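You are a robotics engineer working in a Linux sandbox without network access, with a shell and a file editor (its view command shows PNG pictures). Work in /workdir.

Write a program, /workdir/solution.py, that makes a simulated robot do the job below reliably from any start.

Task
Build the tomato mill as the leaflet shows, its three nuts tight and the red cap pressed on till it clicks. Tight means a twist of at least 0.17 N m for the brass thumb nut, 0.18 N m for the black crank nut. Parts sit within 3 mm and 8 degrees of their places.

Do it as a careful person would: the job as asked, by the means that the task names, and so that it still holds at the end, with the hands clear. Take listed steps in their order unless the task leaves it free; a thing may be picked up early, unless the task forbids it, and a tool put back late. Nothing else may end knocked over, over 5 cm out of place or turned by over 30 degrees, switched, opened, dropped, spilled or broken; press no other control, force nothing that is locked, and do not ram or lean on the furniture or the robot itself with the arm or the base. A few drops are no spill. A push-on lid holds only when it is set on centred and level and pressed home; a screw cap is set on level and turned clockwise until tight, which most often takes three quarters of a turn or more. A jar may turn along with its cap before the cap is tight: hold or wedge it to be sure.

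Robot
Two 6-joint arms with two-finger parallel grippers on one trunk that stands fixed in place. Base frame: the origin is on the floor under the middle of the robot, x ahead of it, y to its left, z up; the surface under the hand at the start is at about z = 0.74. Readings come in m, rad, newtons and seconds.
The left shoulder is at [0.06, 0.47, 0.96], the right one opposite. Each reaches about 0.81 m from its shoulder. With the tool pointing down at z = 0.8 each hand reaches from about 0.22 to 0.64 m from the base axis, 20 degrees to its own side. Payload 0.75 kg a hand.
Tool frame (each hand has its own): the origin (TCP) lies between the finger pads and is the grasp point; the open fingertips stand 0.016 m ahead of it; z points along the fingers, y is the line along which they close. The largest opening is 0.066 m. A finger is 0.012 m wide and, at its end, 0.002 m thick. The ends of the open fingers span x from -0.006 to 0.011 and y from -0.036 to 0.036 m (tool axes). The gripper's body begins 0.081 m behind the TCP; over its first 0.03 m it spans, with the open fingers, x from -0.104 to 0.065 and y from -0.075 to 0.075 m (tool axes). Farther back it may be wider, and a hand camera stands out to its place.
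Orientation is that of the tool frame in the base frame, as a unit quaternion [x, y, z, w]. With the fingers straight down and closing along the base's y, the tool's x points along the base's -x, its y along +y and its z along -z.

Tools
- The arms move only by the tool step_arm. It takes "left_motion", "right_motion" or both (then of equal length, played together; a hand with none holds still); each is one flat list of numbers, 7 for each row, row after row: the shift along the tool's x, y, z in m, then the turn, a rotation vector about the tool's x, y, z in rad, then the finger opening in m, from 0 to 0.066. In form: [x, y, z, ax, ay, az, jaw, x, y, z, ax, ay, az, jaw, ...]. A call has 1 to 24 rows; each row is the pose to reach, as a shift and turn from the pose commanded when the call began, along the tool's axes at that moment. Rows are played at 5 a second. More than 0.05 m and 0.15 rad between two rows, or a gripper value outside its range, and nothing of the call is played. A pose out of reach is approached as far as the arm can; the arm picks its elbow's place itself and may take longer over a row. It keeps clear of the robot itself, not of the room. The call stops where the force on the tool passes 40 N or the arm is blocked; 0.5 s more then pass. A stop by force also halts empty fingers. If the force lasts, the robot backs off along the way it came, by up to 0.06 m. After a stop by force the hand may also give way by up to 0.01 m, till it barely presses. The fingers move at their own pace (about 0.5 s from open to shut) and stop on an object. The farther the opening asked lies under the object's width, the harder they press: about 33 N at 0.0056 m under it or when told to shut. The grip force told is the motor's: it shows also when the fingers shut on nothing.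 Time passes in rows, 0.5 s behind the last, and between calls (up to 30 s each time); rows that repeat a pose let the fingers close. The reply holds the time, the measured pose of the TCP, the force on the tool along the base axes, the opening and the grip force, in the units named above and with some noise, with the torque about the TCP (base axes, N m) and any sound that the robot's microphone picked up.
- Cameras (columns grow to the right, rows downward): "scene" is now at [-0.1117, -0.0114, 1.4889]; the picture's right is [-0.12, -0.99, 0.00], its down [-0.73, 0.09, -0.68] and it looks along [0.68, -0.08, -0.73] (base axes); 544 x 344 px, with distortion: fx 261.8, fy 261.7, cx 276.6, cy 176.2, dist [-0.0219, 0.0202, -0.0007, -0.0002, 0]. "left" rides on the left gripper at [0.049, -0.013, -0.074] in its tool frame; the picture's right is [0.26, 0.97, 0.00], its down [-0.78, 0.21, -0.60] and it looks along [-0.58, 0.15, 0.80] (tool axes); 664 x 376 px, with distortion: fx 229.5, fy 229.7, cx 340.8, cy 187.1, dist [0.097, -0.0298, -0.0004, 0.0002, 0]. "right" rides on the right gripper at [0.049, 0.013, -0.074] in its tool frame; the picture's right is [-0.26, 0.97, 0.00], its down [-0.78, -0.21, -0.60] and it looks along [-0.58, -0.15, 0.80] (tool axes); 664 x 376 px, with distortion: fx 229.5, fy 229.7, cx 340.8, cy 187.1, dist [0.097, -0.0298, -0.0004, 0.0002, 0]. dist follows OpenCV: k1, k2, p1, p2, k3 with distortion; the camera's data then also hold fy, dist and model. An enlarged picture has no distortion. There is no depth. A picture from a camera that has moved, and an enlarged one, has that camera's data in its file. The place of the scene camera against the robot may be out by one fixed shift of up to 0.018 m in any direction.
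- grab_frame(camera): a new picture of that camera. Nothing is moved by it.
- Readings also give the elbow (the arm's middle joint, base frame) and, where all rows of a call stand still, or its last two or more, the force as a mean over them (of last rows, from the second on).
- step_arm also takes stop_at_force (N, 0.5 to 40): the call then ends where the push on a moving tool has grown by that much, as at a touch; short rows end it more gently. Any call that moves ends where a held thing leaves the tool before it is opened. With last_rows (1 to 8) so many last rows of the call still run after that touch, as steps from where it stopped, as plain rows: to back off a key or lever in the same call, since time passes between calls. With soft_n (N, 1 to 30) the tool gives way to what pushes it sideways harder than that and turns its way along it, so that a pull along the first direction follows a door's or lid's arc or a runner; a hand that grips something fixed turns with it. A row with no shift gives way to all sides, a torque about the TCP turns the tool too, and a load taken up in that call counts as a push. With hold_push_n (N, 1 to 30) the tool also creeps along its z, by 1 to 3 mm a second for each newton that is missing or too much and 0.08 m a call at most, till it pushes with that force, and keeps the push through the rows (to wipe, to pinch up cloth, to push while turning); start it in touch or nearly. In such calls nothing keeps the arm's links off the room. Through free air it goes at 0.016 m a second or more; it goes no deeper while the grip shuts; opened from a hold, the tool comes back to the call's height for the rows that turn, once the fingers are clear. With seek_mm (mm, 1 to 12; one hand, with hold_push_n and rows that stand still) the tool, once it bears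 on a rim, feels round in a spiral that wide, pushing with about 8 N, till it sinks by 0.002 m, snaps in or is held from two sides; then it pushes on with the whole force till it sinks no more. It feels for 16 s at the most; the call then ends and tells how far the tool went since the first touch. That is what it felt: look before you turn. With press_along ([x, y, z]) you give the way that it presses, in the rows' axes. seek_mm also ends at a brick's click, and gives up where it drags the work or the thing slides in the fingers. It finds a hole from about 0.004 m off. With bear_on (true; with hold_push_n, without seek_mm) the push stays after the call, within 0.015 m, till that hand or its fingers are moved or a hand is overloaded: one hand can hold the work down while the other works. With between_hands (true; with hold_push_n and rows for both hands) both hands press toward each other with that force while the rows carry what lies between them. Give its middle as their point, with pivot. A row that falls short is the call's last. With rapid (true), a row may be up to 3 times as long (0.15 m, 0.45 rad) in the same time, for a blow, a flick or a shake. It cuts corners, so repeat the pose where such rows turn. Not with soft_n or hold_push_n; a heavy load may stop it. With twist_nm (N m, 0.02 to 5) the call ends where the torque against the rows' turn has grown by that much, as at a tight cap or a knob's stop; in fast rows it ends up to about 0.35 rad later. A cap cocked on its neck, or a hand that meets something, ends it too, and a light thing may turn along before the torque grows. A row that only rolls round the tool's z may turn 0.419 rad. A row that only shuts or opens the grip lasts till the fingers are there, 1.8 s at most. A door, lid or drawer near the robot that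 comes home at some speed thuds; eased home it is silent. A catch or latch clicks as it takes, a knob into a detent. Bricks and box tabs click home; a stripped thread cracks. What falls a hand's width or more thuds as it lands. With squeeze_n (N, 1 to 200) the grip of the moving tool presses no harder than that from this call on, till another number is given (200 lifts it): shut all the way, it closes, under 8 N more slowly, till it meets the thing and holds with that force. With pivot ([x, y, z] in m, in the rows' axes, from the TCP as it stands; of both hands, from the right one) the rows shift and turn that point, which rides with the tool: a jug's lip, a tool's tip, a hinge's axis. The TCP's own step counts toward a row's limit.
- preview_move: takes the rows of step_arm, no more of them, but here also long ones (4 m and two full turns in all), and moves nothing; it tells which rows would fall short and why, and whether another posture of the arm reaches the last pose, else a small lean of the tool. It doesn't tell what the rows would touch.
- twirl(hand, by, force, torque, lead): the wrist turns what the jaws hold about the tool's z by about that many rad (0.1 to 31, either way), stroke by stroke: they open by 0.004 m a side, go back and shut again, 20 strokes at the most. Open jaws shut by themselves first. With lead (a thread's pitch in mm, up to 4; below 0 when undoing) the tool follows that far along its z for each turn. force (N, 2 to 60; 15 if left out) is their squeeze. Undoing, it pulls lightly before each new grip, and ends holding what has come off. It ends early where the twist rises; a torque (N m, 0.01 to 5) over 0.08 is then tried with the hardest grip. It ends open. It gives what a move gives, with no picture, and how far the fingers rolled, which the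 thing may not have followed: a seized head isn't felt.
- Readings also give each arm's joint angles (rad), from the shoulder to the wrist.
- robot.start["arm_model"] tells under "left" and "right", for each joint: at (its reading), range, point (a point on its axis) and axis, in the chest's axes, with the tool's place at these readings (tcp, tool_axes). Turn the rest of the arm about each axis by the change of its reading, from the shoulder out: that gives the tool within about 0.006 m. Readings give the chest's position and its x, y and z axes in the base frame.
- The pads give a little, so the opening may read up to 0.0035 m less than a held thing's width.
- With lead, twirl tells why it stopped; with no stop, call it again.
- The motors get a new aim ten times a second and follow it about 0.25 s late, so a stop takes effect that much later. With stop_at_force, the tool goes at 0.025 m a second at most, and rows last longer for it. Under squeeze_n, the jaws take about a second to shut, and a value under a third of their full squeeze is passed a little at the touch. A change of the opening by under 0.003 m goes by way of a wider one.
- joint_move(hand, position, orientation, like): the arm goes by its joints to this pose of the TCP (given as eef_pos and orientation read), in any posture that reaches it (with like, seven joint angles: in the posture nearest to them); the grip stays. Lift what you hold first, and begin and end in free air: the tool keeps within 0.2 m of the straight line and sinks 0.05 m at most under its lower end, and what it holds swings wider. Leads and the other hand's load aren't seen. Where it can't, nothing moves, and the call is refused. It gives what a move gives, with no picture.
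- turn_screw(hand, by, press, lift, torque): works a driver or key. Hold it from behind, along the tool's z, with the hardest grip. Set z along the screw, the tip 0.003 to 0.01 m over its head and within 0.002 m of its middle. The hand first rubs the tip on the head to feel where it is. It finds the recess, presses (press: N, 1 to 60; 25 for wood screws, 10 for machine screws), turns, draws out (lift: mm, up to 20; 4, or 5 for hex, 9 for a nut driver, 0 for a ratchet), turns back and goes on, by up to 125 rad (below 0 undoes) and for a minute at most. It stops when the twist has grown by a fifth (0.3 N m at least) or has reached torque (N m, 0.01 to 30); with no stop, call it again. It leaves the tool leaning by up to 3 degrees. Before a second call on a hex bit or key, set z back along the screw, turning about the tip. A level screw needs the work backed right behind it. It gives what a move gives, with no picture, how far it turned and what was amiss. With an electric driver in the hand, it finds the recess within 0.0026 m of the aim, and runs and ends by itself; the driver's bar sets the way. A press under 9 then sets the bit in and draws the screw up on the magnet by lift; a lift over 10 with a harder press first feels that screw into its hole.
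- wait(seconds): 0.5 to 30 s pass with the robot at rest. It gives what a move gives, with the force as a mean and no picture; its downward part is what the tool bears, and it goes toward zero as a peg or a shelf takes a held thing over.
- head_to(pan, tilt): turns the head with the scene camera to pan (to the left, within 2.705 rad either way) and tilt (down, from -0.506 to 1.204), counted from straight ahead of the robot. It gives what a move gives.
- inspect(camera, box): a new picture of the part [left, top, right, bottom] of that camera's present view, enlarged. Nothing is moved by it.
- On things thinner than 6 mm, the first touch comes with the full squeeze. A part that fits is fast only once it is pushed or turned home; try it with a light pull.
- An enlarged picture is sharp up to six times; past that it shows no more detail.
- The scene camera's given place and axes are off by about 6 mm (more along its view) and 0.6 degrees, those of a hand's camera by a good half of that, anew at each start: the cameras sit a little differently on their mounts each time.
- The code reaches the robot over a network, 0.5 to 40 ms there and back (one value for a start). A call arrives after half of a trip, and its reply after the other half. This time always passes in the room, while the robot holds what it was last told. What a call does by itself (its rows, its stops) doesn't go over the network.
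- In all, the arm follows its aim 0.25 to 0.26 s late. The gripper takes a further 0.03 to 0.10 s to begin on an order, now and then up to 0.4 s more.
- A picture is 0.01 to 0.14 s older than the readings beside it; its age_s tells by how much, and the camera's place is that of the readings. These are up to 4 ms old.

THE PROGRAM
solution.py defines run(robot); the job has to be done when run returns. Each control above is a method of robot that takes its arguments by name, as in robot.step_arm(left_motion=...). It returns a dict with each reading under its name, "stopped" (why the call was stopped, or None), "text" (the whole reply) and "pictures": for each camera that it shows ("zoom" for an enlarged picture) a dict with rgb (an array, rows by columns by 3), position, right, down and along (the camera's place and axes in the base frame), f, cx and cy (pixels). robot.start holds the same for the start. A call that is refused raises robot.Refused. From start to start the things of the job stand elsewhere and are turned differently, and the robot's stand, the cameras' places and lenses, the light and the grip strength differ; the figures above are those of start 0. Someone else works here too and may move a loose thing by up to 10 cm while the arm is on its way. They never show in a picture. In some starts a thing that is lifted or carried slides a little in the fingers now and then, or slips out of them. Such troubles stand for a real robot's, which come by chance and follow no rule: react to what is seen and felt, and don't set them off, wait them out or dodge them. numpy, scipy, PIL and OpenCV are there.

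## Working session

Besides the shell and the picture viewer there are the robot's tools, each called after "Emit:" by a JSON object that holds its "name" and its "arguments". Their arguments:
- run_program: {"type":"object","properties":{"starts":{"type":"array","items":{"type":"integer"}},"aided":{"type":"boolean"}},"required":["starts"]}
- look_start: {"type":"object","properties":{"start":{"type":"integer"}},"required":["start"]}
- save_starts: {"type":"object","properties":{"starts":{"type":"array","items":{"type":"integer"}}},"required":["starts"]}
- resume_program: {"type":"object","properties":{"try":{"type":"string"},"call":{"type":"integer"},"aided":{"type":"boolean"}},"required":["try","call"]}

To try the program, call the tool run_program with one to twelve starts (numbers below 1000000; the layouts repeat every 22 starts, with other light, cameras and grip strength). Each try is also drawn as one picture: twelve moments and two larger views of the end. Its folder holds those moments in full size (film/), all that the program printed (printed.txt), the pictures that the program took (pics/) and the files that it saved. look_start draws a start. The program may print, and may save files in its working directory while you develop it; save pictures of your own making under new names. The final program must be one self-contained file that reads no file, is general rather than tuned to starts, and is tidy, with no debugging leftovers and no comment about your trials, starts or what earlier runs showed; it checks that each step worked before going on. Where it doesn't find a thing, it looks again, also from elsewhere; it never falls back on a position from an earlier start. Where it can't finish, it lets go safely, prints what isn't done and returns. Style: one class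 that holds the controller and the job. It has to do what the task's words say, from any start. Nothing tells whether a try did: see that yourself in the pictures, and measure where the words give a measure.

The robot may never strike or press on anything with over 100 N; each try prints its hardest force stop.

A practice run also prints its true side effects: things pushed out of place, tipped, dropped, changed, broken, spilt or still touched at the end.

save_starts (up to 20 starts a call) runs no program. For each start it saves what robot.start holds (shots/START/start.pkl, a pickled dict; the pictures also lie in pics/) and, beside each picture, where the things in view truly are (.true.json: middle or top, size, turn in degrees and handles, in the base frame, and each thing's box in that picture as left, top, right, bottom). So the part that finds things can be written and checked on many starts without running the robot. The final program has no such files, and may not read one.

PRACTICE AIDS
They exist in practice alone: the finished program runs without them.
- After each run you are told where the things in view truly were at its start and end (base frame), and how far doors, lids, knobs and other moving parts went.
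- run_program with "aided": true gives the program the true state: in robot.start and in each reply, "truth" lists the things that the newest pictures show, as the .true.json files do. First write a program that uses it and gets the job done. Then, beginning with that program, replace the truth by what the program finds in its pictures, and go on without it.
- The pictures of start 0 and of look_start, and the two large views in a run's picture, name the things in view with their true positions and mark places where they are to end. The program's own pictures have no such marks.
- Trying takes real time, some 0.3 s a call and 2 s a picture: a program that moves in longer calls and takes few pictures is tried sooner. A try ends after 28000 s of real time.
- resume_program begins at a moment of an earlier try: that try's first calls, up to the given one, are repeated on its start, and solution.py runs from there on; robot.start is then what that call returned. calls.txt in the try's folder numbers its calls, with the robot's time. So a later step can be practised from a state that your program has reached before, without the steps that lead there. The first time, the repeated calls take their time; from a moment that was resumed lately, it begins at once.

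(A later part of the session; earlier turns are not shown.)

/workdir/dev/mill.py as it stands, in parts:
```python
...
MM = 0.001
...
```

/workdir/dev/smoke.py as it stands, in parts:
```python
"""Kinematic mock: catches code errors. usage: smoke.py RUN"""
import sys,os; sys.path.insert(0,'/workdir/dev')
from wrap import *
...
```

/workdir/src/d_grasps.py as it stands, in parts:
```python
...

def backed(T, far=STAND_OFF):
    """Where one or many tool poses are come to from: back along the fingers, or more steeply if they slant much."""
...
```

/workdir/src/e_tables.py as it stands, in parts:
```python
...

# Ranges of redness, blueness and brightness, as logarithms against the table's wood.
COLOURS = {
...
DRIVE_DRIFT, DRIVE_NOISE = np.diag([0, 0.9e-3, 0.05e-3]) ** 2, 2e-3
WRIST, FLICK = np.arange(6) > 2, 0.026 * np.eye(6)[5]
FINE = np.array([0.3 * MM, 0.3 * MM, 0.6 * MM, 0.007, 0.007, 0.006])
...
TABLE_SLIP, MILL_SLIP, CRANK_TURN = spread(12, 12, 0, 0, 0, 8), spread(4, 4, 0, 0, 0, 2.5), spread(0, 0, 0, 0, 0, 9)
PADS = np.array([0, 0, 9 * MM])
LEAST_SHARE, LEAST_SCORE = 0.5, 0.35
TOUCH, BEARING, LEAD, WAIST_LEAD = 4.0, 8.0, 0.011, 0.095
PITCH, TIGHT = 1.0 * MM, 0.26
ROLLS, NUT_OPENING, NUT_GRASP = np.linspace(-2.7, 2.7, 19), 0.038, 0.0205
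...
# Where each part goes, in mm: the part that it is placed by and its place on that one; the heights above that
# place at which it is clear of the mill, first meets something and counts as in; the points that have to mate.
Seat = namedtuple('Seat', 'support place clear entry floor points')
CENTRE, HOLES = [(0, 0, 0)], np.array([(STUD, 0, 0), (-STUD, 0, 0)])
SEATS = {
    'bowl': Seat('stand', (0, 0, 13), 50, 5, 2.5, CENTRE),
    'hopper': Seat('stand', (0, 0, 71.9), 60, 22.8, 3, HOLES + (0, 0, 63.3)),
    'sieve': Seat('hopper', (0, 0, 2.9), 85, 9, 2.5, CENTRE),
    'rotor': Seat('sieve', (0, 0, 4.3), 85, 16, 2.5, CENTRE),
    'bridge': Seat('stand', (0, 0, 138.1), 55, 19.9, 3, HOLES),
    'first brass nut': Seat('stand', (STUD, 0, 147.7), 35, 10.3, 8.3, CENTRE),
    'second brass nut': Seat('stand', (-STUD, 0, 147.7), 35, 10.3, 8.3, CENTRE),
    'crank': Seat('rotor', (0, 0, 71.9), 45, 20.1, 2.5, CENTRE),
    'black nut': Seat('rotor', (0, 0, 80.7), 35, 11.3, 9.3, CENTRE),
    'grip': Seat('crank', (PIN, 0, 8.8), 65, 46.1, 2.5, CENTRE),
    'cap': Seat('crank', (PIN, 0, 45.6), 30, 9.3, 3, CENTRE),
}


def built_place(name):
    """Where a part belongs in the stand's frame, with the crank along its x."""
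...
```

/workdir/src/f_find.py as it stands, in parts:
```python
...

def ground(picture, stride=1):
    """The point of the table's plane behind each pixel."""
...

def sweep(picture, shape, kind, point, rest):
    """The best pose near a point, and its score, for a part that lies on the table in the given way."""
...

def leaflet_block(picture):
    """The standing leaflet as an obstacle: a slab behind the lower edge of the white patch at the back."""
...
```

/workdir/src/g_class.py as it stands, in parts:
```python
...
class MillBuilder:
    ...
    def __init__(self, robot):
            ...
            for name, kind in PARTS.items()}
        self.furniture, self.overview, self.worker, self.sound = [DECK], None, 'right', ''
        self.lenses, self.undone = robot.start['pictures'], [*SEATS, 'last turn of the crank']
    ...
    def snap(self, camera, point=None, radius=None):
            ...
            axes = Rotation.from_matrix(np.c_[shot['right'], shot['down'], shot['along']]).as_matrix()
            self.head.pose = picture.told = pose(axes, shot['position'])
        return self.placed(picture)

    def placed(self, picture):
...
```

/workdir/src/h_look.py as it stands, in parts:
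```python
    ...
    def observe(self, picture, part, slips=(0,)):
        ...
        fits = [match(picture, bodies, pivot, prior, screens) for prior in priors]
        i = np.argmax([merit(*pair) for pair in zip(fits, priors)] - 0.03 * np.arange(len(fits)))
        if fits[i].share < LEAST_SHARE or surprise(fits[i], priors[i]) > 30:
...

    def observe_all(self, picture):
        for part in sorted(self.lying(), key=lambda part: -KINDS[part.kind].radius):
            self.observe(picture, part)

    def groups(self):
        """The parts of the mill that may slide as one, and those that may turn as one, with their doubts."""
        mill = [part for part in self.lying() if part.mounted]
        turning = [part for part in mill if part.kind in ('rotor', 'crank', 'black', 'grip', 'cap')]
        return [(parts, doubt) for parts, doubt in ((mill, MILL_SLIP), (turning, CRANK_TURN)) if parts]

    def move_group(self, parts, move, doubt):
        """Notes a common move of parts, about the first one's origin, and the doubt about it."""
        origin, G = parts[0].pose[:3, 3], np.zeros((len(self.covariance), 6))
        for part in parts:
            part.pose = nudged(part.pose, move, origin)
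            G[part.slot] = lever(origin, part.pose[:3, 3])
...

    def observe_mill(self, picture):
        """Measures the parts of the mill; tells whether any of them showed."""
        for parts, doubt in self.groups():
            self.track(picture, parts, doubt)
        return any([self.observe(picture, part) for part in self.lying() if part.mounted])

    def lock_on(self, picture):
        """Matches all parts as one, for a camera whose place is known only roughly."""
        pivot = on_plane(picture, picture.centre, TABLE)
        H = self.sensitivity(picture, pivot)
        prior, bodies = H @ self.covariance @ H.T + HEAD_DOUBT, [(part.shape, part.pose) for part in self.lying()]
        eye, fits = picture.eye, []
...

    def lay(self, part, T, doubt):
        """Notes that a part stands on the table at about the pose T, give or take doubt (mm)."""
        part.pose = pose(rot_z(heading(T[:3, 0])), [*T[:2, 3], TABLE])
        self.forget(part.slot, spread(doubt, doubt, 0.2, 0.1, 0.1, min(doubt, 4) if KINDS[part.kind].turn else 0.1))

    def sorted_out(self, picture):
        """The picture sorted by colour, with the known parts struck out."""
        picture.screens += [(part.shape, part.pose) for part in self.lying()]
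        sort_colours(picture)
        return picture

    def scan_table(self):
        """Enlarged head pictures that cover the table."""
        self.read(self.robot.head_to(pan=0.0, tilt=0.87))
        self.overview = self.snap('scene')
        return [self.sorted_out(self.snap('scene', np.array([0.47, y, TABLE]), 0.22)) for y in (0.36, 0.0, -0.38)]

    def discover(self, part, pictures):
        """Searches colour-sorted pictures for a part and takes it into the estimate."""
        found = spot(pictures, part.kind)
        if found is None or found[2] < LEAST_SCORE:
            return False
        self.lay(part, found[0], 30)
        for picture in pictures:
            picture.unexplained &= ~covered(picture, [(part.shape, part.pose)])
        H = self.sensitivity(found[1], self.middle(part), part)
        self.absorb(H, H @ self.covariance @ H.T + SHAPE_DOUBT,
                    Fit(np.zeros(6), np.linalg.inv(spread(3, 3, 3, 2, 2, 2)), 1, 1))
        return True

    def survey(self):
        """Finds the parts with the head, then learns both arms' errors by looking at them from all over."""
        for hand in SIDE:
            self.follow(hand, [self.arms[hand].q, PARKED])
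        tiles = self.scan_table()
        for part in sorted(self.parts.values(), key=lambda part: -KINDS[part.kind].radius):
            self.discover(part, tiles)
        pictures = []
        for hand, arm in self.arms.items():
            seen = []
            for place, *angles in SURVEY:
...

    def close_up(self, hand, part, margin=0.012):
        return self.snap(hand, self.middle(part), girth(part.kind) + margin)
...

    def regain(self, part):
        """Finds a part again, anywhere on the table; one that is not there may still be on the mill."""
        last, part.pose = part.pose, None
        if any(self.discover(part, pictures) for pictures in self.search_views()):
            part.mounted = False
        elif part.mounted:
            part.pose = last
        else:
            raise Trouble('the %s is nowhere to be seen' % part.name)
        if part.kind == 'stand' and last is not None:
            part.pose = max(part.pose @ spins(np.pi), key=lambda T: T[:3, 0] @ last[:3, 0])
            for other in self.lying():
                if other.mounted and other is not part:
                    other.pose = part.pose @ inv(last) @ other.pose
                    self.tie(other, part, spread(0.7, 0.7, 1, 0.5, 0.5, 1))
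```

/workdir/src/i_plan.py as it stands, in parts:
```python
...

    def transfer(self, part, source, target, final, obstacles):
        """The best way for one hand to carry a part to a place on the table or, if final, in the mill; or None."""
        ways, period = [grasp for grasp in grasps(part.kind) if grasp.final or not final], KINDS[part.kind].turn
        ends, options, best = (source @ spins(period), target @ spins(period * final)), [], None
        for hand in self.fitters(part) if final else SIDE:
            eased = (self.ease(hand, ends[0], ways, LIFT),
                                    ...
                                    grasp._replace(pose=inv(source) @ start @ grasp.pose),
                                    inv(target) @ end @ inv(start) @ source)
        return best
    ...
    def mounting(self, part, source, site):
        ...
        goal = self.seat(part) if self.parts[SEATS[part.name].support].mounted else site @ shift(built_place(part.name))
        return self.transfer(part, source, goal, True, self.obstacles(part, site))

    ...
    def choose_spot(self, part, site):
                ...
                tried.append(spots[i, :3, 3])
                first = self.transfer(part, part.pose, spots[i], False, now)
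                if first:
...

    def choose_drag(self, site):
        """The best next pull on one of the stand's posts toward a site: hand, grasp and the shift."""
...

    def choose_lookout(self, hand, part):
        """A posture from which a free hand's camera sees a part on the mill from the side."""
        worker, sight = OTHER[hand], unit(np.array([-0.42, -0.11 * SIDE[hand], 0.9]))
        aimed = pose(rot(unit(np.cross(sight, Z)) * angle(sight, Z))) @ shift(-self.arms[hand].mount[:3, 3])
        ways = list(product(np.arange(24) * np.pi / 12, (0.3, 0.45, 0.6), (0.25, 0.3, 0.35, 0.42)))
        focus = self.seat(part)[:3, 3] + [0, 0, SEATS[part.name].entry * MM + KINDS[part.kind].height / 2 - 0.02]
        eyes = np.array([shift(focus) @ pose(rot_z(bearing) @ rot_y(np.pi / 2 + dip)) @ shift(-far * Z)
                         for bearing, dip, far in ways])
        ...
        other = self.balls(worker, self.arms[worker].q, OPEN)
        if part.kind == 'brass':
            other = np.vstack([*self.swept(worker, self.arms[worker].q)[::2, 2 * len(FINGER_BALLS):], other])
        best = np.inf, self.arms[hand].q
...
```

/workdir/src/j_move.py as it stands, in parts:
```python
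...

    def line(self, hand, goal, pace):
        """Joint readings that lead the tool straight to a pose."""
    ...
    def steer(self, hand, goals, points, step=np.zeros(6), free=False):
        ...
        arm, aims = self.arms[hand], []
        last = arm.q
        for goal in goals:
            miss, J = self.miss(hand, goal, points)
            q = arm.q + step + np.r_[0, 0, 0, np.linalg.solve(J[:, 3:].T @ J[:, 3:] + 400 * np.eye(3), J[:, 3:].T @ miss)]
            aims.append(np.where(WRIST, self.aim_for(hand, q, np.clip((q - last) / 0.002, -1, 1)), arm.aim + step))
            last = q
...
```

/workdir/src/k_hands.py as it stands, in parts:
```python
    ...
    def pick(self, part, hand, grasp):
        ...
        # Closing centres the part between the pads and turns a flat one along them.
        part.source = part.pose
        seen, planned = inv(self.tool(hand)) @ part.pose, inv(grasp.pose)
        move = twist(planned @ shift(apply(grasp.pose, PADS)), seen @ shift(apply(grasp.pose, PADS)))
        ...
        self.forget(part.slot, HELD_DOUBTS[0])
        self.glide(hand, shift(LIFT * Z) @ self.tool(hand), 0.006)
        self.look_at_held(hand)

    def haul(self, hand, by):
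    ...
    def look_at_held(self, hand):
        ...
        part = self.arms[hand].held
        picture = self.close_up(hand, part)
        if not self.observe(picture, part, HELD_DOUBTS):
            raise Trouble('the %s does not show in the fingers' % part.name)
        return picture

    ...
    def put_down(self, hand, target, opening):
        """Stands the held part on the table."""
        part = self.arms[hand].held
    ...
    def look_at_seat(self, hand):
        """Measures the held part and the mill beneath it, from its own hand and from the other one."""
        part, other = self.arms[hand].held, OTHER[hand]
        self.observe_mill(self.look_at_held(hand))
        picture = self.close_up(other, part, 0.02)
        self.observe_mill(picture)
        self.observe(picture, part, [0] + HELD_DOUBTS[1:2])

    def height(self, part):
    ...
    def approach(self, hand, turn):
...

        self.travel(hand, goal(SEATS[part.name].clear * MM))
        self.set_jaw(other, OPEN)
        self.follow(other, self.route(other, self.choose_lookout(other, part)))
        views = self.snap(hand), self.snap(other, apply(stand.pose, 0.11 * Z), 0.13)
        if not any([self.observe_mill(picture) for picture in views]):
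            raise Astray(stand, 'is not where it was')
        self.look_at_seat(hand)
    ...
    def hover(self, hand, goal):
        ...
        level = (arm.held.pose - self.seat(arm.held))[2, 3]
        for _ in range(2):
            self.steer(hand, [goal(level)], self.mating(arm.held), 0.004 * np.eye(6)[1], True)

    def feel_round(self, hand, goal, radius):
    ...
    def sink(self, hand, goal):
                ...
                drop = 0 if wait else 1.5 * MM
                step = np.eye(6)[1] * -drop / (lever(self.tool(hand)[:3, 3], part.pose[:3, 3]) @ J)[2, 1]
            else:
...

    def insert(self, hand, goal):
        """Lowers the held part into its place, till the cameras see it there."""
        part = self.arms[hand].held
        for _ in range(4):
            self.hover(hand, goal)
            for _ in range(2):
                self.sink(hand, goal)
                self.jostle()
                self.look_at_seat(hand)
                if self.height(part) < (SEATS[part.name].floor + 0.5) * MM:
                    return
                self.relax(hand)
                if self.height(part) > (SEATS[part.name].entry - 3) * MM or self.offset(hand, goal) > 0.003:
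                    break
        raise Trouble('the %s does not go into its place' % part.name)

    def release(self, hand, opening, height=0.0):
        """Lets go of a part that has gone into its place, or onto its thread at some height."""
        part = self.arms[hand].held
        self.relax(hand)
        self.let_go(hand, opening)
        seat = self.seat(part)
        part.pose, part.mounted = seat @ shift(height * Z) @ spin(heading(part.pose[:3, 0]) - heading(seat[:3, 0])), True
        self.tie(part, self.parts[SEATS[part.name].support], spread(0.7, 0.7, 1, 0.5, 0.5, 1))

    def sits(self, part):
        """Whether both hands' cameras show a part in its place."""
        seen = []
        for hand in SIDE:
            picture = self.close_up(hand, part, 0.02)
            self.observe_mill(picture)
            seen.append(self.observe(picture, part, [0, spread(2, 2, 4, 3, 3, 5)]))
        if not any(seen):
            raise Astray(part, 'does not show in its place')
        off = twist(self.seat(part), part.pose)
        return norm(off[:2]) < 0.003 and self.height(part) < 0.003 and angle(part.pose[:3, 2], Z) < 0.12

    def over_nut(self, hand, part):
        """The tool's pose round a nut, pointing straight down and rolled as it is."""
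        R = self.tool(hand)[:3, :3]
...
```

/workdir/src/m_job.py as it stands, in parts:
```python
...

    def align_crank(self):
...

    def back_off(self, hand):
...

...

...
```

```bash
cd /workdir; cat > /tmp/e1.py <<'EOF'
import sys; sys.path.insert(0,'/workdir/dev')
from ed import *
# ---- grasps
edit('d_grasps.py',
"""def backed(T, far""",
'''def rests(kind):
    """The ways in which a part can come to lie on the table: upright first, then on its side, then upside down."""
    found = []
    for R in [np.eye(3)] + FALLS.get(kind, []):
        points = edges(SHAPES[kind], R.T @ (9 * Y), MM)[0]
        found.append(pose(R, -(points @ R[2]).min() * Z) if found else np.eye(4))
    return found


def rest_of(kind, T):
    return min(rests(kind), key=lambda rest: 5 * abs(rest[2, 2] - T[2, 2]) + norm(rest[2, :3] - T[2, :3]))


def turning_grasps(kind, rest, goal):
    """The ways to take a part that lies in one rest with which it can be put down in another."""
    point, width = WAISTS[kind]
    ways = [Grasp(inv(rest) @ pinch(apply(rest, np.array(point) * MM) / MM, azimuth, tilt, depth=4), width * MM,
                  (width + 16) * MM, tilt, False, 0.0) for azimuth in (0, np.pi) for tilt in np.arange(-9, 12) * 0.1]
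    balls = np.vstack([FINGER_BALLS, BODY_BALLS])
    return [way for way in ways if all(
        np.all(apply(T @ way.pose, balls[:, :3])[:, 2] > balls[:, 3]) for T in (rest, goal))]


def backed(T, far''')
# ---- tables
edit('e_tables.py',
"""# Ranges of redness""",
"""# How the small parts can topple, and where they are then taken: a point and the width there, in mm.
SIDEWAYS, UPSIDE_DOWN = rot_y(np.pi / 2), rot_y(np.pi)
FALLS = {'brass': [SIDEWAYS, UPSIDE_DOWN], 'black': [SIDEWAYS, UPSIDE_DOWN], 'cap': [SIDEWAYS, UPSIDE_DOWN],
         'grip': [SIDEWAYS], 'crank': [rot_y(1.72) @ rot_z(s * np.pi / 2) for s in (1, -1)],
         'rotor': [rot_y(1.92) @ rot_z(np.pi / 4 - 0.37)]}
WAISTS = {'brass': ((0, 0, 8.8), 24.9), 'black': ((0, 0, 8.8), 27.5), 'cap': ((0, 0, 8.6), 17.3),
          'grip': ((0, 0, 21), 25), 'crank': ((PIN, 0, 32), 8.9), 'rotor': ((0, 0, 60), 10.8)}

# Ranges of redness""",
"""WRIST, FLICK = np.arange(6) > 2, 0.026 * np.eye(6)[5]""",
"""SHOULDER, WRIST, FLICK = np.eye(6)[1], np.arange(6) > 2, 0.026 * np.eye(6)[5]""",
"""PITCH, TIGHT = 1.0 * MM, 0.26""",
"""PITCH, TIGHT, CRANK_PLAY = 1.0 * MM, 0.26, 0.16""",
"""place at which it is clear of the mill, first meets something and counts as in; the points that have to mate.
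Seat = namedtuple('Seat', 'support place clear entry floor points')""",
"""place at which it is clear of the mill, first meets something and counts as in; how far to the side it may then
# seem to be; the points that have to mate.
Seat = namedtuple('Seat', 'support place clear entry floor aside points', defaults=(6, [(0, 0, 0)]))""",
"""CENTRE, HOLES = [(0, 0, 0)], np.array""","""HOLES = np.array""")
between('e_tables.py',"SEATS = {","def built_place",'''SEATS = {
    'bowl': Seat('stand', (0, 0, 14), 50, 4, 2.5, 1.5),
    'hopper': Seat('stand', (0, 0, 72.3), 60, 22.4, 3, points=HOLES + (0, 0, 63.3)),
    'sieve': Seat('hopper', (0, 0, 2.9), 85, 9, 2.5),
    'rotor': Seat('sieve', (0, 0, 4.1), 85, 16, 2.5, 15),
    'bridge': Seat('stand', (0, 0, 138.5), 55, 19.5, 3, points=HOLES),
    'first brass nut': Seat('stand', (STUD, 0, 147.7), 35, 10.3, 8.3),
    'second brass nut': Seat('stand', (-STUD, 0, 147.7), 35, 10.3, 8.3),
    'crank': Seat('rotor', (0, 0, 71.9), 45, 20.1, 2.5),
    'black nut': Seat('rotor', (0, 0, 80.7), 35, 11.3, 9.3),
    'grip': Seat('crank', (PIN, 0, 8.8), 65, 46.1, 2.5),
    'cap': Seat('crank', (PIN, 0, 45.6), 30, 9.3, 3),
}


''')
# ---- find
between('f_find.py',"def sweep(","def leaflet_block",'''def sweep(picture, name, point, rest):
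    """The best pose near a point, or None, for a kind of part that lies on the table in the given way."""
    kind, best = KINDS[name], (0.0, None)
    period, centre = kind.turn if abs(rest[2, 2]) > 0.99 else 2 * np.pi, middle_of(name, rest)
    reach = int((0.6 * kind.radius + 0.5 * min(kind.height, 0.05) + 0.006) * picture.f / project(picture, point)[1])
    for yaw in np.arange(0, period, 0.12 if kind.radius > 0.1 else 0.2) if period else [0.0]:
        T = shift([*point[:2], TABLE]) @ spin(yaw) @ shift(-centre * [1, 1, 0]) @ rest
        for score, by in slide(picture, [(SHAPES[name], T)], min(reach, 120), picture.screens, 1):
            if score > best[0]:
                middle = np.r_[point[:2], TABLE + centre[2] * 2 / 3]
                best = score, shift(on_plane(picture, project(picture, middle)[0] + by, middle[2]) - middle) @ T
    return best[1]


def locate(picture, name, point, rest):
    """Like sweep, but refined: the pose, how well the picture agrees with it, and the last fit."""
    shape, T = SHAPES[name], sweep(picture, name, point, rest)
    if T is None:
        return Find(None, 0.0, None, picture)
    turns = np.arange(-16, 17) * 0.035 if KINDS[name].turn or abs(rest[2, 2]) < 0.99 else [0.0]
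    for prior in spread(8, 8, 0.3, 0.3, 0.3, 6), spread(3, 3, 0.3, 0.3, 0.3, 3):
        T = max((nudged(T, np.r_[0, 0, 0, 0, 0, a], middle_of(name, T)) for a in turns),
                key=lambda turned: agreement(picture, [(shape, turned)], picture.screens))
        found = match(picture, [(shape, T)], T[:3, 3], prior, picture.screens, 1)
        T = nudged(T, found.move)
    shown, whole = outline(picture, [(shape, T)], picture.screens), outline(picture, [(shape, T)], margin=-1000)
    score = agreement(picture, [(shape, T)], picture.screens) * min(1.0, 1.3 * len(shown[0]) / max(len(whole[0]), 1))
    return Find(T, score, found, picture)


def spot(pictures, name, ways):
    """The best find of a kind of part in colour-sorted pictures, lying in one of the given ways."""
    tried, best = [], Find(None, 0.0, None, None)
    for _, picture, point in patches(pictures, KINDS[name]):
        if len(tried) == 10 or best.score > 0.5:
            break
        if all(norm(point - other) > 0.4 * KINDS[name].radius + 0.004 for other in tried):
            tried.append(point)
            best = max([best] + [locate(picture, name, point, rest) for rest in ways], key=lambda find: find.score)
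    return best


''')
edit('f_find.py',"""def ground(picture""","""Find = namedtuple('Find', 'pose score fit picture')


def ground(picture""")
# ---- class
edit('g_class.py',
"""self.furniture, self.overview, self.worker, self.sound = [DECK], None, 'right', ''""",
"""self.furniture, self.worker, self.sound = [DECK], 'right', ''""",
"""            self.head.pose = picture.told = pose(axes, shot['position'])
""","""            self.head.pose = picture.told = pose(axes, shot['position'])
            self.covariance[self.head.slot, self.head.slot] += HEAD_DOUBT / 1000
""")
# ---- look
edit('h_look.py',
"""- 0.03 * np.arange(len(fits)))""","""- (0.03 if part.hand else 0.12) * np.arange(len(fits)))""")
between('h_look.py',"    def observe_all","    def move_group",'''    def observe_all(self, picture):
        """Measures all parts that no hand holds; gives the outcome by their names."""
        return {part.name: self.observe(picture, part)
                for part in sorted(self.lying(), key=lambda part: -KINDS[part.kind].radius)}

    def built(self, *kinds):
        """The parts of the mill so far, or those of some kinds."""
        return [part for part in self.lying() if part.mounted and (part.kind in kinds or not kinds)]

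    def groups(self):
        """The parts of the mill that may slide as one, and those that may turn as one, with their doubts."""
        groups = (self.built(), MILL_SLIP), (self.built('rotor'), CRANK_TURN), (self.built(*CRANKED), CRANK_TURN)
        return [(parts, doubt) for parts, doubt in groups if parts]

''')
between('h_look.py',"    def observe_mill","    def lock_on",'''    def observe_mill(self, picture):
        """Measures the parts of the mill; gives the outcome by their names. Only the head sees the mill whole."""
        for parts, doubt in self.groups():
            if picture.camera == 'scene' or doubt is CRANK_TURN:
                self.track(picture, parts, doubt)
        return {part.name: self.observe(picture, part) for part in self.built()}

    def head_view(self):
        return self.snap('scene', apply(self.parts['stand'].pose, 0.1 * Z), 0.125)

''')
between('h_look.py',"    def lay(","    def close_up",'''    def lay(self, part, T, doubt):
        """Notes that a part lies on the table at about the pose T, give or take doubt (mm)."""
        rest = rest_of(part.kind, T)
        axis = 0 if abs(rest[2, 2]) > 0.99 else 2
        part.pose = pose(rot_z(heading(T[:3, axis]) - heading(rest[:3, axis])), [*T[:2, 3], TABLE]) @ rest
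        self.forget(part.slot, spread(doubt, doubt, 0.2, 0.1, 0.1, min(doubt, 4) if KINDS[part.kind].turn or axis else 0.1))

    def sorted_out(self, picture):
        """The picture sorted by colour, with the furniture and the known parts struck out."""
        picture.screens += [(part.shape, part.pose) for part in self.lying()] + [(self.furniture[-1], np.eye(4))]
        sort_colours(picture)
        return picture

    def scan_table(self):
        """Enlarged head pictures that cover the table."""
        return [self.sorted_out(self.snap('scene', np.array([0.41, y, TABLE]), 0.22)) for y in (0.36, 0.0, -0.38)]

    def find_leaflet(self):
        picture = self.snap('scene')
        sort_colours(picture)
        self.furniture = [DECK, leaflet_block(picture)]

    def adopt(self, part, find):
        """Takes a find into the estimate."""
        self.lay(part, find.pose, 30)
        H = self.sensitivity(find.picture, self.middle(part), part)
        self.absorb(H, H @ self.covariance @ H.T + SHAPE_DOUBT,
                    Fit(np.zeros(6), np.linalg.inv(spread(3, 3, 3, 2, 2, 2)), 1, 1))

    def discover(self, part, pictures, ways):
        """Searches colour-sorted pictures for a part that lies in one of the given ways."""
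        find = spot(pictures, part.kind, ways)
        if find.score < LEAST_SCORE:
            return False
        self.adopt(part, find)
        for picture in pictures:
            picture.unexplained &= ~covered(picture, [(part.shape, part.pose)])
        return True

    def examine(self, part):
        """Looks at a part on the table from close by; tells whether it is there, and notes how it lies."""
        hand = min(SIDE, key=lambda hand: norm(self.middle(part) - shoulder(hand)))
        self.park(OTHER[hand])
        self.post_camera(hand, part, self.middle(part), 0.7)
        picture = self.close_up(hand, part, 0.025)
        picture.screens = self.screens_for(picture, part)
        finds = [locate(picture, part.kind, self.middle(part), rest) for rest in rests(part.kind)]
        finds = [find for find in finds if find.fit and find.fit.share > LEAST_SHARE]
        part.pose = None
        if finds:
            self.adopt(part, max(finds, key=lambda find: find.fit.count * (find.fit.share - LEAST_SHARE)))
            self.observe(picture, part)
        return bool(finds)

    def survey(self):
        """Finds the parts with the head, then learns both arms' errors by looking at them from all over."""
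        for hand in SIDE:
            self.follow(hand, [self.arms[hand].q, PARKED])
        self.read(self.robot.head_to(pan=0.0, tilt=0.87))
        self.find_leaflet()
        tiles = self.scan_table()
        for part in sorted(self.parts.values(), key=lambda part: -KINDS[part.kind].radius):
            self.discover(part, tiles, [np.eye(4)])
        pictures = []
        for hand, arm in self.arms.items():
            seen = []
            for place, *angles in SURVEY:
                self.follow(hand, [arm.q, self.joints(hand, pointing(hand, place * np.array([1, SIDE[hand], 1]), *angles))])
                seen.append(self.snap(hand))
            self.follow(hand, [arm.q, PARKED])
            self.find_mount(hand, seen)
            locked = 0
            for picture in (seen[i] for i in (6, 3, 4, 5, 2, 1, 0)):
                locked += locked < 3 and self.lock_on(self.placed(picture))
                if locked:
                    self.observe_all(picture)
            pictures += seen
            self.loosen(hand)
        # A second pass, from the first one's result, is free of its errors of linearisation.
        for arm in self.arms.values():
            self.forget(arm.slot, np.diag(np.diag(ARM_DOUBT) * np.r_[[0.1] * 6, [1] * 18]))
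        self.forget(self.head.slot, HEAD_DOUBT / 10)
        for part in self.lying():
            self.lay(part, part.pose, 3)
        outcomes = [self.observe_all(self.placed(picture)) for picture in pictures + tiles]
        for part in self.lying():
            seen = [outcome[part.name] for outcome in outcomes]
            if seen.count(True) <= seen.count(False):
                part.pose = None
        self.find_leaflet()

''')
between('h_look.py',"    def regain",None,'''    def regain(self, part):
        """Finds a part again, anywhere on the table; one that is not there may still be on the mill."""
        last, mounted = part.pose, part.mounted
        part.pose, part.mounted = None, False
        try:
            found = any(self.discover(part, pictures, rests(part.kind)) and self.examine(part)
                        for pictures in self.search_views())
        finally:
            if part.pose is None and mounted:
                part.pose, part.mounted = last, True
        if not found and not mounted:
            raise Trouble('the %s is nowhere to be seen' % part.name)
        if part.kind == 'stand' and last is not None:
            part.pose = max(part.pose @ spins(np.pi), key=lambda T: T[:3, 0] @ last[:3, 0])
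            for other in self.built():
                if other is not part:
                    other.pose = part.pose @ inv(last) @ other.pose
                    self.tie(other, part, SEAT_DOUBT)
        elif part.mounted:
            self.tie(part, self.parts[SEATS[part.name].support], LOOSE_DOUBT)

''')
edit('e_tables.py',"""PADS = np.array""","""SEAT_DOUBT, LOOSE_DOUBT = spread(0.7, 0.7, 0.7, 0.5, 0.5, 1), spread(2, 2, 4, 3, 3, 5)
CRANKED = ('crank', 'black', 'grip', 'cap')
PADS = np.array""")
# ---- plan
edit('i_plan.py',
'''    def transfer(self, part, source, target, final, obstacles):
        """The best way for one hand to carry a part to a place on the table or, if final, in the mill; or None."""
        ways, period = [grasp for grasp in grasps(part.kind) if grasp.final or not final], KINDS[part.kind].turn
        ends, options, best = (source @ spins(period), target @ spins(period * final)), [], None
        for hand in self.fitters(part) if final else SIDE:''',
'''    def transfer(self, part, source, targets, ways, obstacles, final=False):
        """The best way for one hand to carry a part to one of some places, on the table or finally in the mill.

        None if there is no way; else its turn leads from the first of the targets to the part's new pose."""
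        ends, options, best = (source @ spins(KINDS[part.kind].turn), targets), [], None
        for hand in (self.fitters(part) if final else SIDE) if ways else ():''',
"inv(target) @ end @ inv(start) @ source)","inv(targets[0]) @ end @ inv(start) @ source)",
"""        return self.transfer(part, source, goal, True, self.obstacles(part, site))""",
"""        ways = [grasp for grasp in grasps(part.kind) if grasp.final]
        return self.transfer(part, source, goal @ spins(KINDS[part.kind].turn), ways, self.obstacles(part, site), True)""",
"self.transfer(part, part.pose, spots[i], False, now)","self.transfer(part, part.pose, spots[i] @ spins(0), ways, now)",
"""    def choose_drag""",'''    def choose_turn(self, part):
        """A move that stands a fallen part up, or readies it for that on its side, or at least frees it; and its goal."""
        obstacles, (spots, room) = self.obstacles(part), self.free_spots(part)
        upright, side = rests(part.kind)[:2]
        rest = rest_of(part.kind, part.pose)
        side = side if rest[2, 2] < -0.99 else rest
        awkward = [np.abs(norm(spots[:, :2, 3] - shoulder(hand)[:2]) - 0.42) - 2 * np.minimum(room, 0.07)
                   + 0.2 * norm(spots[:, :2, 3] - part.pose[:2, 3]) for hand in SIDE]
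        places = np.vstack(spots[np.argsort(awkward, axis=1)[:, :9:4].ravel(), None] @ spins(np.pi / 4))
        for goal in upright, side, rest:
            ways, options = turning_grasps(part.kind, rest, goal), []
            for place in places @ goal:
                first = self.transfer(part, part.pose, place[None], ways, obstacles)
                second = first and goal is side and self.transfer(
                    part, place, place @ inv(side) @ spins(0), turning_grasps(part.kind, side, upright), obstacles)
                if second or first and goal is not side:
                    options.append((first.cost + (second.cost if second else 0), first, place @ first.turn))
            if options:
                return min(options, key=lambda option: option[0])[1:]
        raise Trouble('there is no way to stand the %s up again' % part.name)

    def choose_drag''',
'''    def choose_lookout(self, hand, part):
        """A posture from which a free hand's camera sees a part on the mill from the side."""''',
'''    def choose_lookout(self, hand, part, focus, least_dip):
        """A posture from which a free hand's camera sees a part from the side."""''',
"""(0.3, 0.45, 0.6), (0.25, 0.3, 0.35, 0.42)))
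        focus = self.seat(part)[:3, 3] + [0, 0, SEATS[part.name].entry * MM + KINDS[part.kind].height / 2 - 0.02]
""","""least_dip + 0.15 * np.arange(3), (0.25, 0.3, 0.35, 0.42)))
""",
"if part.kind == 'brass':\n            other","if part.kind == 'brass' and part.hand:\n            other")
# ---- move
edit('j_move.py',
"""    def line(self""",'''    def post_camera(self, hand, part, focus, least_dip):
        self.set_jaw(hand, OPEN)
        self.follow(hand, self.route(hand, self.choose_lookout(hand, part, focus, least_dip)))

    def line(self''',
"""        last = arm.q
        for goal in goals:
            miss, J = self.miss(hand, goal, points)
            q = arm.q + step + np.r_[0, 0, 0, np.linalg.solve(J[:, 3:].T @ J[:, 3:] + 400 * np.eye(3), J[:, 3:].T @ miss)]
""","""        last, gain = arm.q, 0.7 if len(goals) == 1 else 1.0
        for goal in goals:
            miss, J = self.miss(hand, goal, points)
            turn = np.linalg.solve(J[:, 3:].T @ J[:, 3:] + 400 * np.eye(3), J[:, 3:].T @ miss)
            q = arm.q + step + np.r_[0, 0, 0, gain * turn]
""")
# ---- hands
edit('k_hands.py',
"""        part.source = part.pose
""","""        part.source, lift = part.pose, SEATS[part.name].clear * MM if part.mounted else LIFT
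""",
"""        self.glide(hand, shift(LIFT * Z) @ self.tool(hand), 0.006)
        self.look_at_held(hand)
""","""        if part.kind == 'hopper':
            # Its own hand's camera sees the round rim alone, not how far round the tabs are.
            axis = part.in_hand[:3, 2]
            turn = np.radians(3) * np.r_[np.cross(axis, PADS - part.in_hand[:3, 3]), axis]
            self.covariance[part.slot, part.slot] += np.outer(turn, turn)
        self.glide(hand, shift(lift * Z) @ self.tool(hand), 0.006)
        self.look_at_held(hand)
""",
'''Stands the held part on the table.''','''Sets the held part down on the table.''',
'''        """Measures the held part and the mill beneath it, from its own hand and from the other one."""
        part, other = self.arms[hand].held, OTHER[hand]
        self.observe_mill(self.look_at_held(hand))
        picture = self.close_up(other, part, 0.02)
        self.observe_mill(picture)
        self.observe(picture, part, [0] + HELD_DOUBTS[1:2])
''','''        """Measures the held part and the mill beneath it from both hands, and a large part from the head too."""
        part = self.arms[hand].held
        self.observe_mill(self.look_at_held(hand))
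        for camera in ['scene'] * (KINDS[part.kind].radius > 0.05) + [OTHER[hand]]:
            picture = self.close_up(camera, part, 0.02)
            self.observe_mill(picture)
            self.observe(picture, part, [0] + HELD_DOUBTS[1:2])
''',
"""        self.travel(hand, goal(SEATS[part.name].clear * MM))
        self.set_jaw(other, OPEN)
        self.follow(other, self.route(other, self.choose_lookout(other, part)))
        views = self.snap(hand), self.snap(other, apply(stand.pose, 0.11 * Z), 0.13)
        if not any([self.observe_mill(picture) for picture in views]):
""","""        seat, kind = SEATS[part.name], KINDS[part.kind]
        self.travel(hand, goal(seat.clear * MM))
        outcomes = [self.observe_mill(self.head_view())]
        focus = apply(self.seat(part), ((seat.entry + seat.points[0][2] / 2) * MM + kind.height / 2 - 0.02) * Z)
        self.post_camera(other, part, focus, 0.5 if kind.radius > 0.05 else 0.3)
        outcomes.append(self.observe_mill(self.snap(other, apply(stand.pose, 0.11 * Z), 0.13)))
        outcomes.append(self.observe_mill(self.snap(hand)))
        if not any(any(outcome.values()) for outcome in outcomes):
""",
"""        for _ in range(2):
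            self.steer(hand, [goal(level)], self.mating(arm.held), 0.004 * np.eye(6)[1], True)
""","""        slack = (self.aim_for(hand, arm.q, SHOULDER) - arm.aim) @ SHOULDER
        for step in max(slack, 0.004), 0.004:
            self.steer(hand, [goal(level)], self.mating(arm.held), step * SHOULDER, True)
""",
"step = np.eye(6)[1] * -drop /","step = SHOULDER * -drop /",
"""            picture = self.close_up(hand, part)
            self.track(picture, *self.groups()[0])
            if not self.observe(picture, part, [spread(0.2, 0.2, 0.4, 0.2, 0.2, 0), spread(2, 2, 2, 1, 1, 0)]):
""","""            if not self.observe(self.close_up(hand, part), part, THREAD_DOUBTS):
""")
edit('e_tables.py',"CRANKED = (","THREAD_DOUBTS = [spread(0.2, 0.2, 0.4, 0.2, 0.2, 0), spread(2, 2, 2, 1, 1, 0)]\nCRANKED = (")
between('k_hands.py',"    def insert(","    def over_nut",'''    def insert(self, hand, goal):
        """Lowers the held part into its place, till the cameras see it there."""
        part = self.arms[hand].held
        seat = SEATS[part.name]
        for tries in range(4):
            self.hover(hand, goal)
            for _ in range(2):
                self.sink(hand, goal)
                self.jostle()
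                self.look_at_seat(hand)
                height, aside = self.height(part) / MM, self.offset(hand, goal) / MM
                if height < seat.floor + 0.5 and aside < seat.aside + 0.4 * tries:
                    return
                self.relax(hand)
                if height > seat.entry - 3 or aside > min(seat.aside, 3):
                    break
            self.glide(hand, shift(max(seat.entry + 3 - height, 0) * MM * Z) @ self.tool(hand), 0.005)
        raise Trouble('the %s does not go into its place' % part.name)

    def release(self, hand, opening, height=0.0):
        """Lets go of a part that has gone into its place, or onto its thread at some height."""
        part = self.arms[hand].held
        self.relax(hand)
        self.let_go(hand, opening)
        seat = self.seat(part)
        part.pose, part.mounted = seat @ shift(height * Z) @ spin(heading(part.pose[:3, 0]) - heading(seat[:3, 0])), True
        self.tie(part, self.parts[SEATS[part.name].support], SEAT_DOUBT + spread(2, 2, 0, 0, 0, 0) * (part.kind == 'bowl'))

    def sits(self, part):
        """Whether the cameras show a part in its place."""
        views = [self.close_up(camera, part, 0.02) for camera in ('scene', *SIDE)]
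        seen = [self.observe_mill(picture)[part.name] for picture in views]
        if seen.count(True) <= seen.count(False):
            if not any([self.observe(picture, part, [0, LOOSE_DOUBT]) for picture in views]):
                raise Astray(part, 'does not show in its place')
        seat, place = SEATS[part.name], self.seat(part)
        points = np.array(seat.points) * MM
        aside = min(norm((apply(part.pose, points) - apply(place @ turn, points))[:, :2]).max() for turn in spins(np.pi))
        return aside < min(seat.aside + 0.8, 5) * MM and self.height(part) < 0.003 and angle(part.pose[:3, 2], Z) < 0.12

''')
# ---- job
between('m_job.py',"    def align_crank","    def back_off",'''    def turn_crank(self, angles):
        """Leads the crank by its grip through some angles against the bridge."""
        grip, hub = self.parts['grip'], self.parts['crank'].pose[:3, 3]
        goal = nudged(grip.pose, np.r_[0, 0, 0, 0, 0, angles[0] - self.crank_angle()], hub)
        plan = self.transfer(grip, grip.pose, goal @ spins(0), grasps('grip'), self.obstacles(grip))
        if plan is None:
            raise Trouble('no hand can turn the crank')
        hand = plan.hand
        self.take_hold(grip, hand, plan.grasp)
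        first, start, pin = self.crank_angle(), self.tool(hand), self.middle(grip)
        for wanted in angles:
            goal = shift((rot_z(wanted - first) - np.eye(3)) @ (pin - hub)) @ start
            self.glide(hand, goal, 0.003, False)
            self.settle(hand, goal, 4, free=False)
        turned = wrap(heading(apply(self.tool(hand) @ inv(start), pin) - hub) - heading(pin - hub))
        self.relax(hand)
        self.set_jaw(hand, plan.grasp.opening)
        self.move_group(self.built(*CRANKED), np.r_[0, 0, 0, 0, 0, turned], CRANK_TURN / 10)
        self.withdraw(hand)

    def align_crank(self):
        """Lays the crank along the bridge. Going a little beyond first takes the rotor back, which the nut has turned."""
        for tries in range(5):
            for hand in SIDE:
                self.park(hand)
            if not self.observe_mill(self.head_view())['crank']:
                raise Astray(self.parts['crank'], 'does not show on the mill')
            now = self.crank_angle()
            if tries and abs(now - 0.2 * CRANK_PLAY) < 0.06:
                return self.undone.remove('last turn of the crank')
            self.turn_crank(np.clip(np.array([1, 0.2]) * CRANK_PLAY, now - 0.4, now + 0.4))
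        raise Trouble('the crank does not come to lie along the bridge')

    def stand_up(self, part):
        """Stands a fallen part up again, a quarter turn at a time."""
        for _ in range(5):
            if part.pose[2, 2] > 0.9:
                return
            plan, goal = self.choose_turn(part)
            self.pick(part, plan.hand, plan.grasp)
            self.put_down(plan.hand, goal, plan.grasp.opening)
            if not self.examine(part):
                raise Trouble('the %s has rolled away' % part.name)
        raise Trouble('the %s does not stay upright' % part.name)

''')
between('m_job.py',"    def persist","    def build",'''    def recover(self, astray):
        """Gets the hands clear, looks for what is lost, and stands up what has fallen over."""
        for hand in sorted(SIDE, key=lambda hand: bool(self.arms[hand].held)):
            self.back_off(hand)
        if self.parts['stand'].mounted:
            self.observe_mill(self.head_view())
        for part in self.parts.values():
            if part.pose is None or part is astray:
                self.regain(part)
        for part in self.lying():
            if not part.mounted:
                self.stand_up(part)

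    def persist(self, step, *args):
        """Does a step; after a trouble things are put in order and the step begins anew."""
        astray, times = None, 0
        for _ in range(8):
            try:
                # What is missed on the mill gets a second look before the table is searched for it.
                self.recover(astray if astray and (times > 1 or not astray.mounted) else None)
                return step(*args)
            except Trouble as trouble:
                print('Trouble:', trouble)
                last, part = trouble, getattr(trouble, 'part', None)
                astray, times = part, times + 1 if part is astray else 1
        raise last

''')
EOF
python /tmp/e1.py && ./build.sh; grep -n "overview\|groups()\|CENTRE" src/*.py
```

```text
src/h_look.py:61:        for parts, doubt in self.groups():
src/h_look.py:83:        for parts, doubt in self.groups():
```

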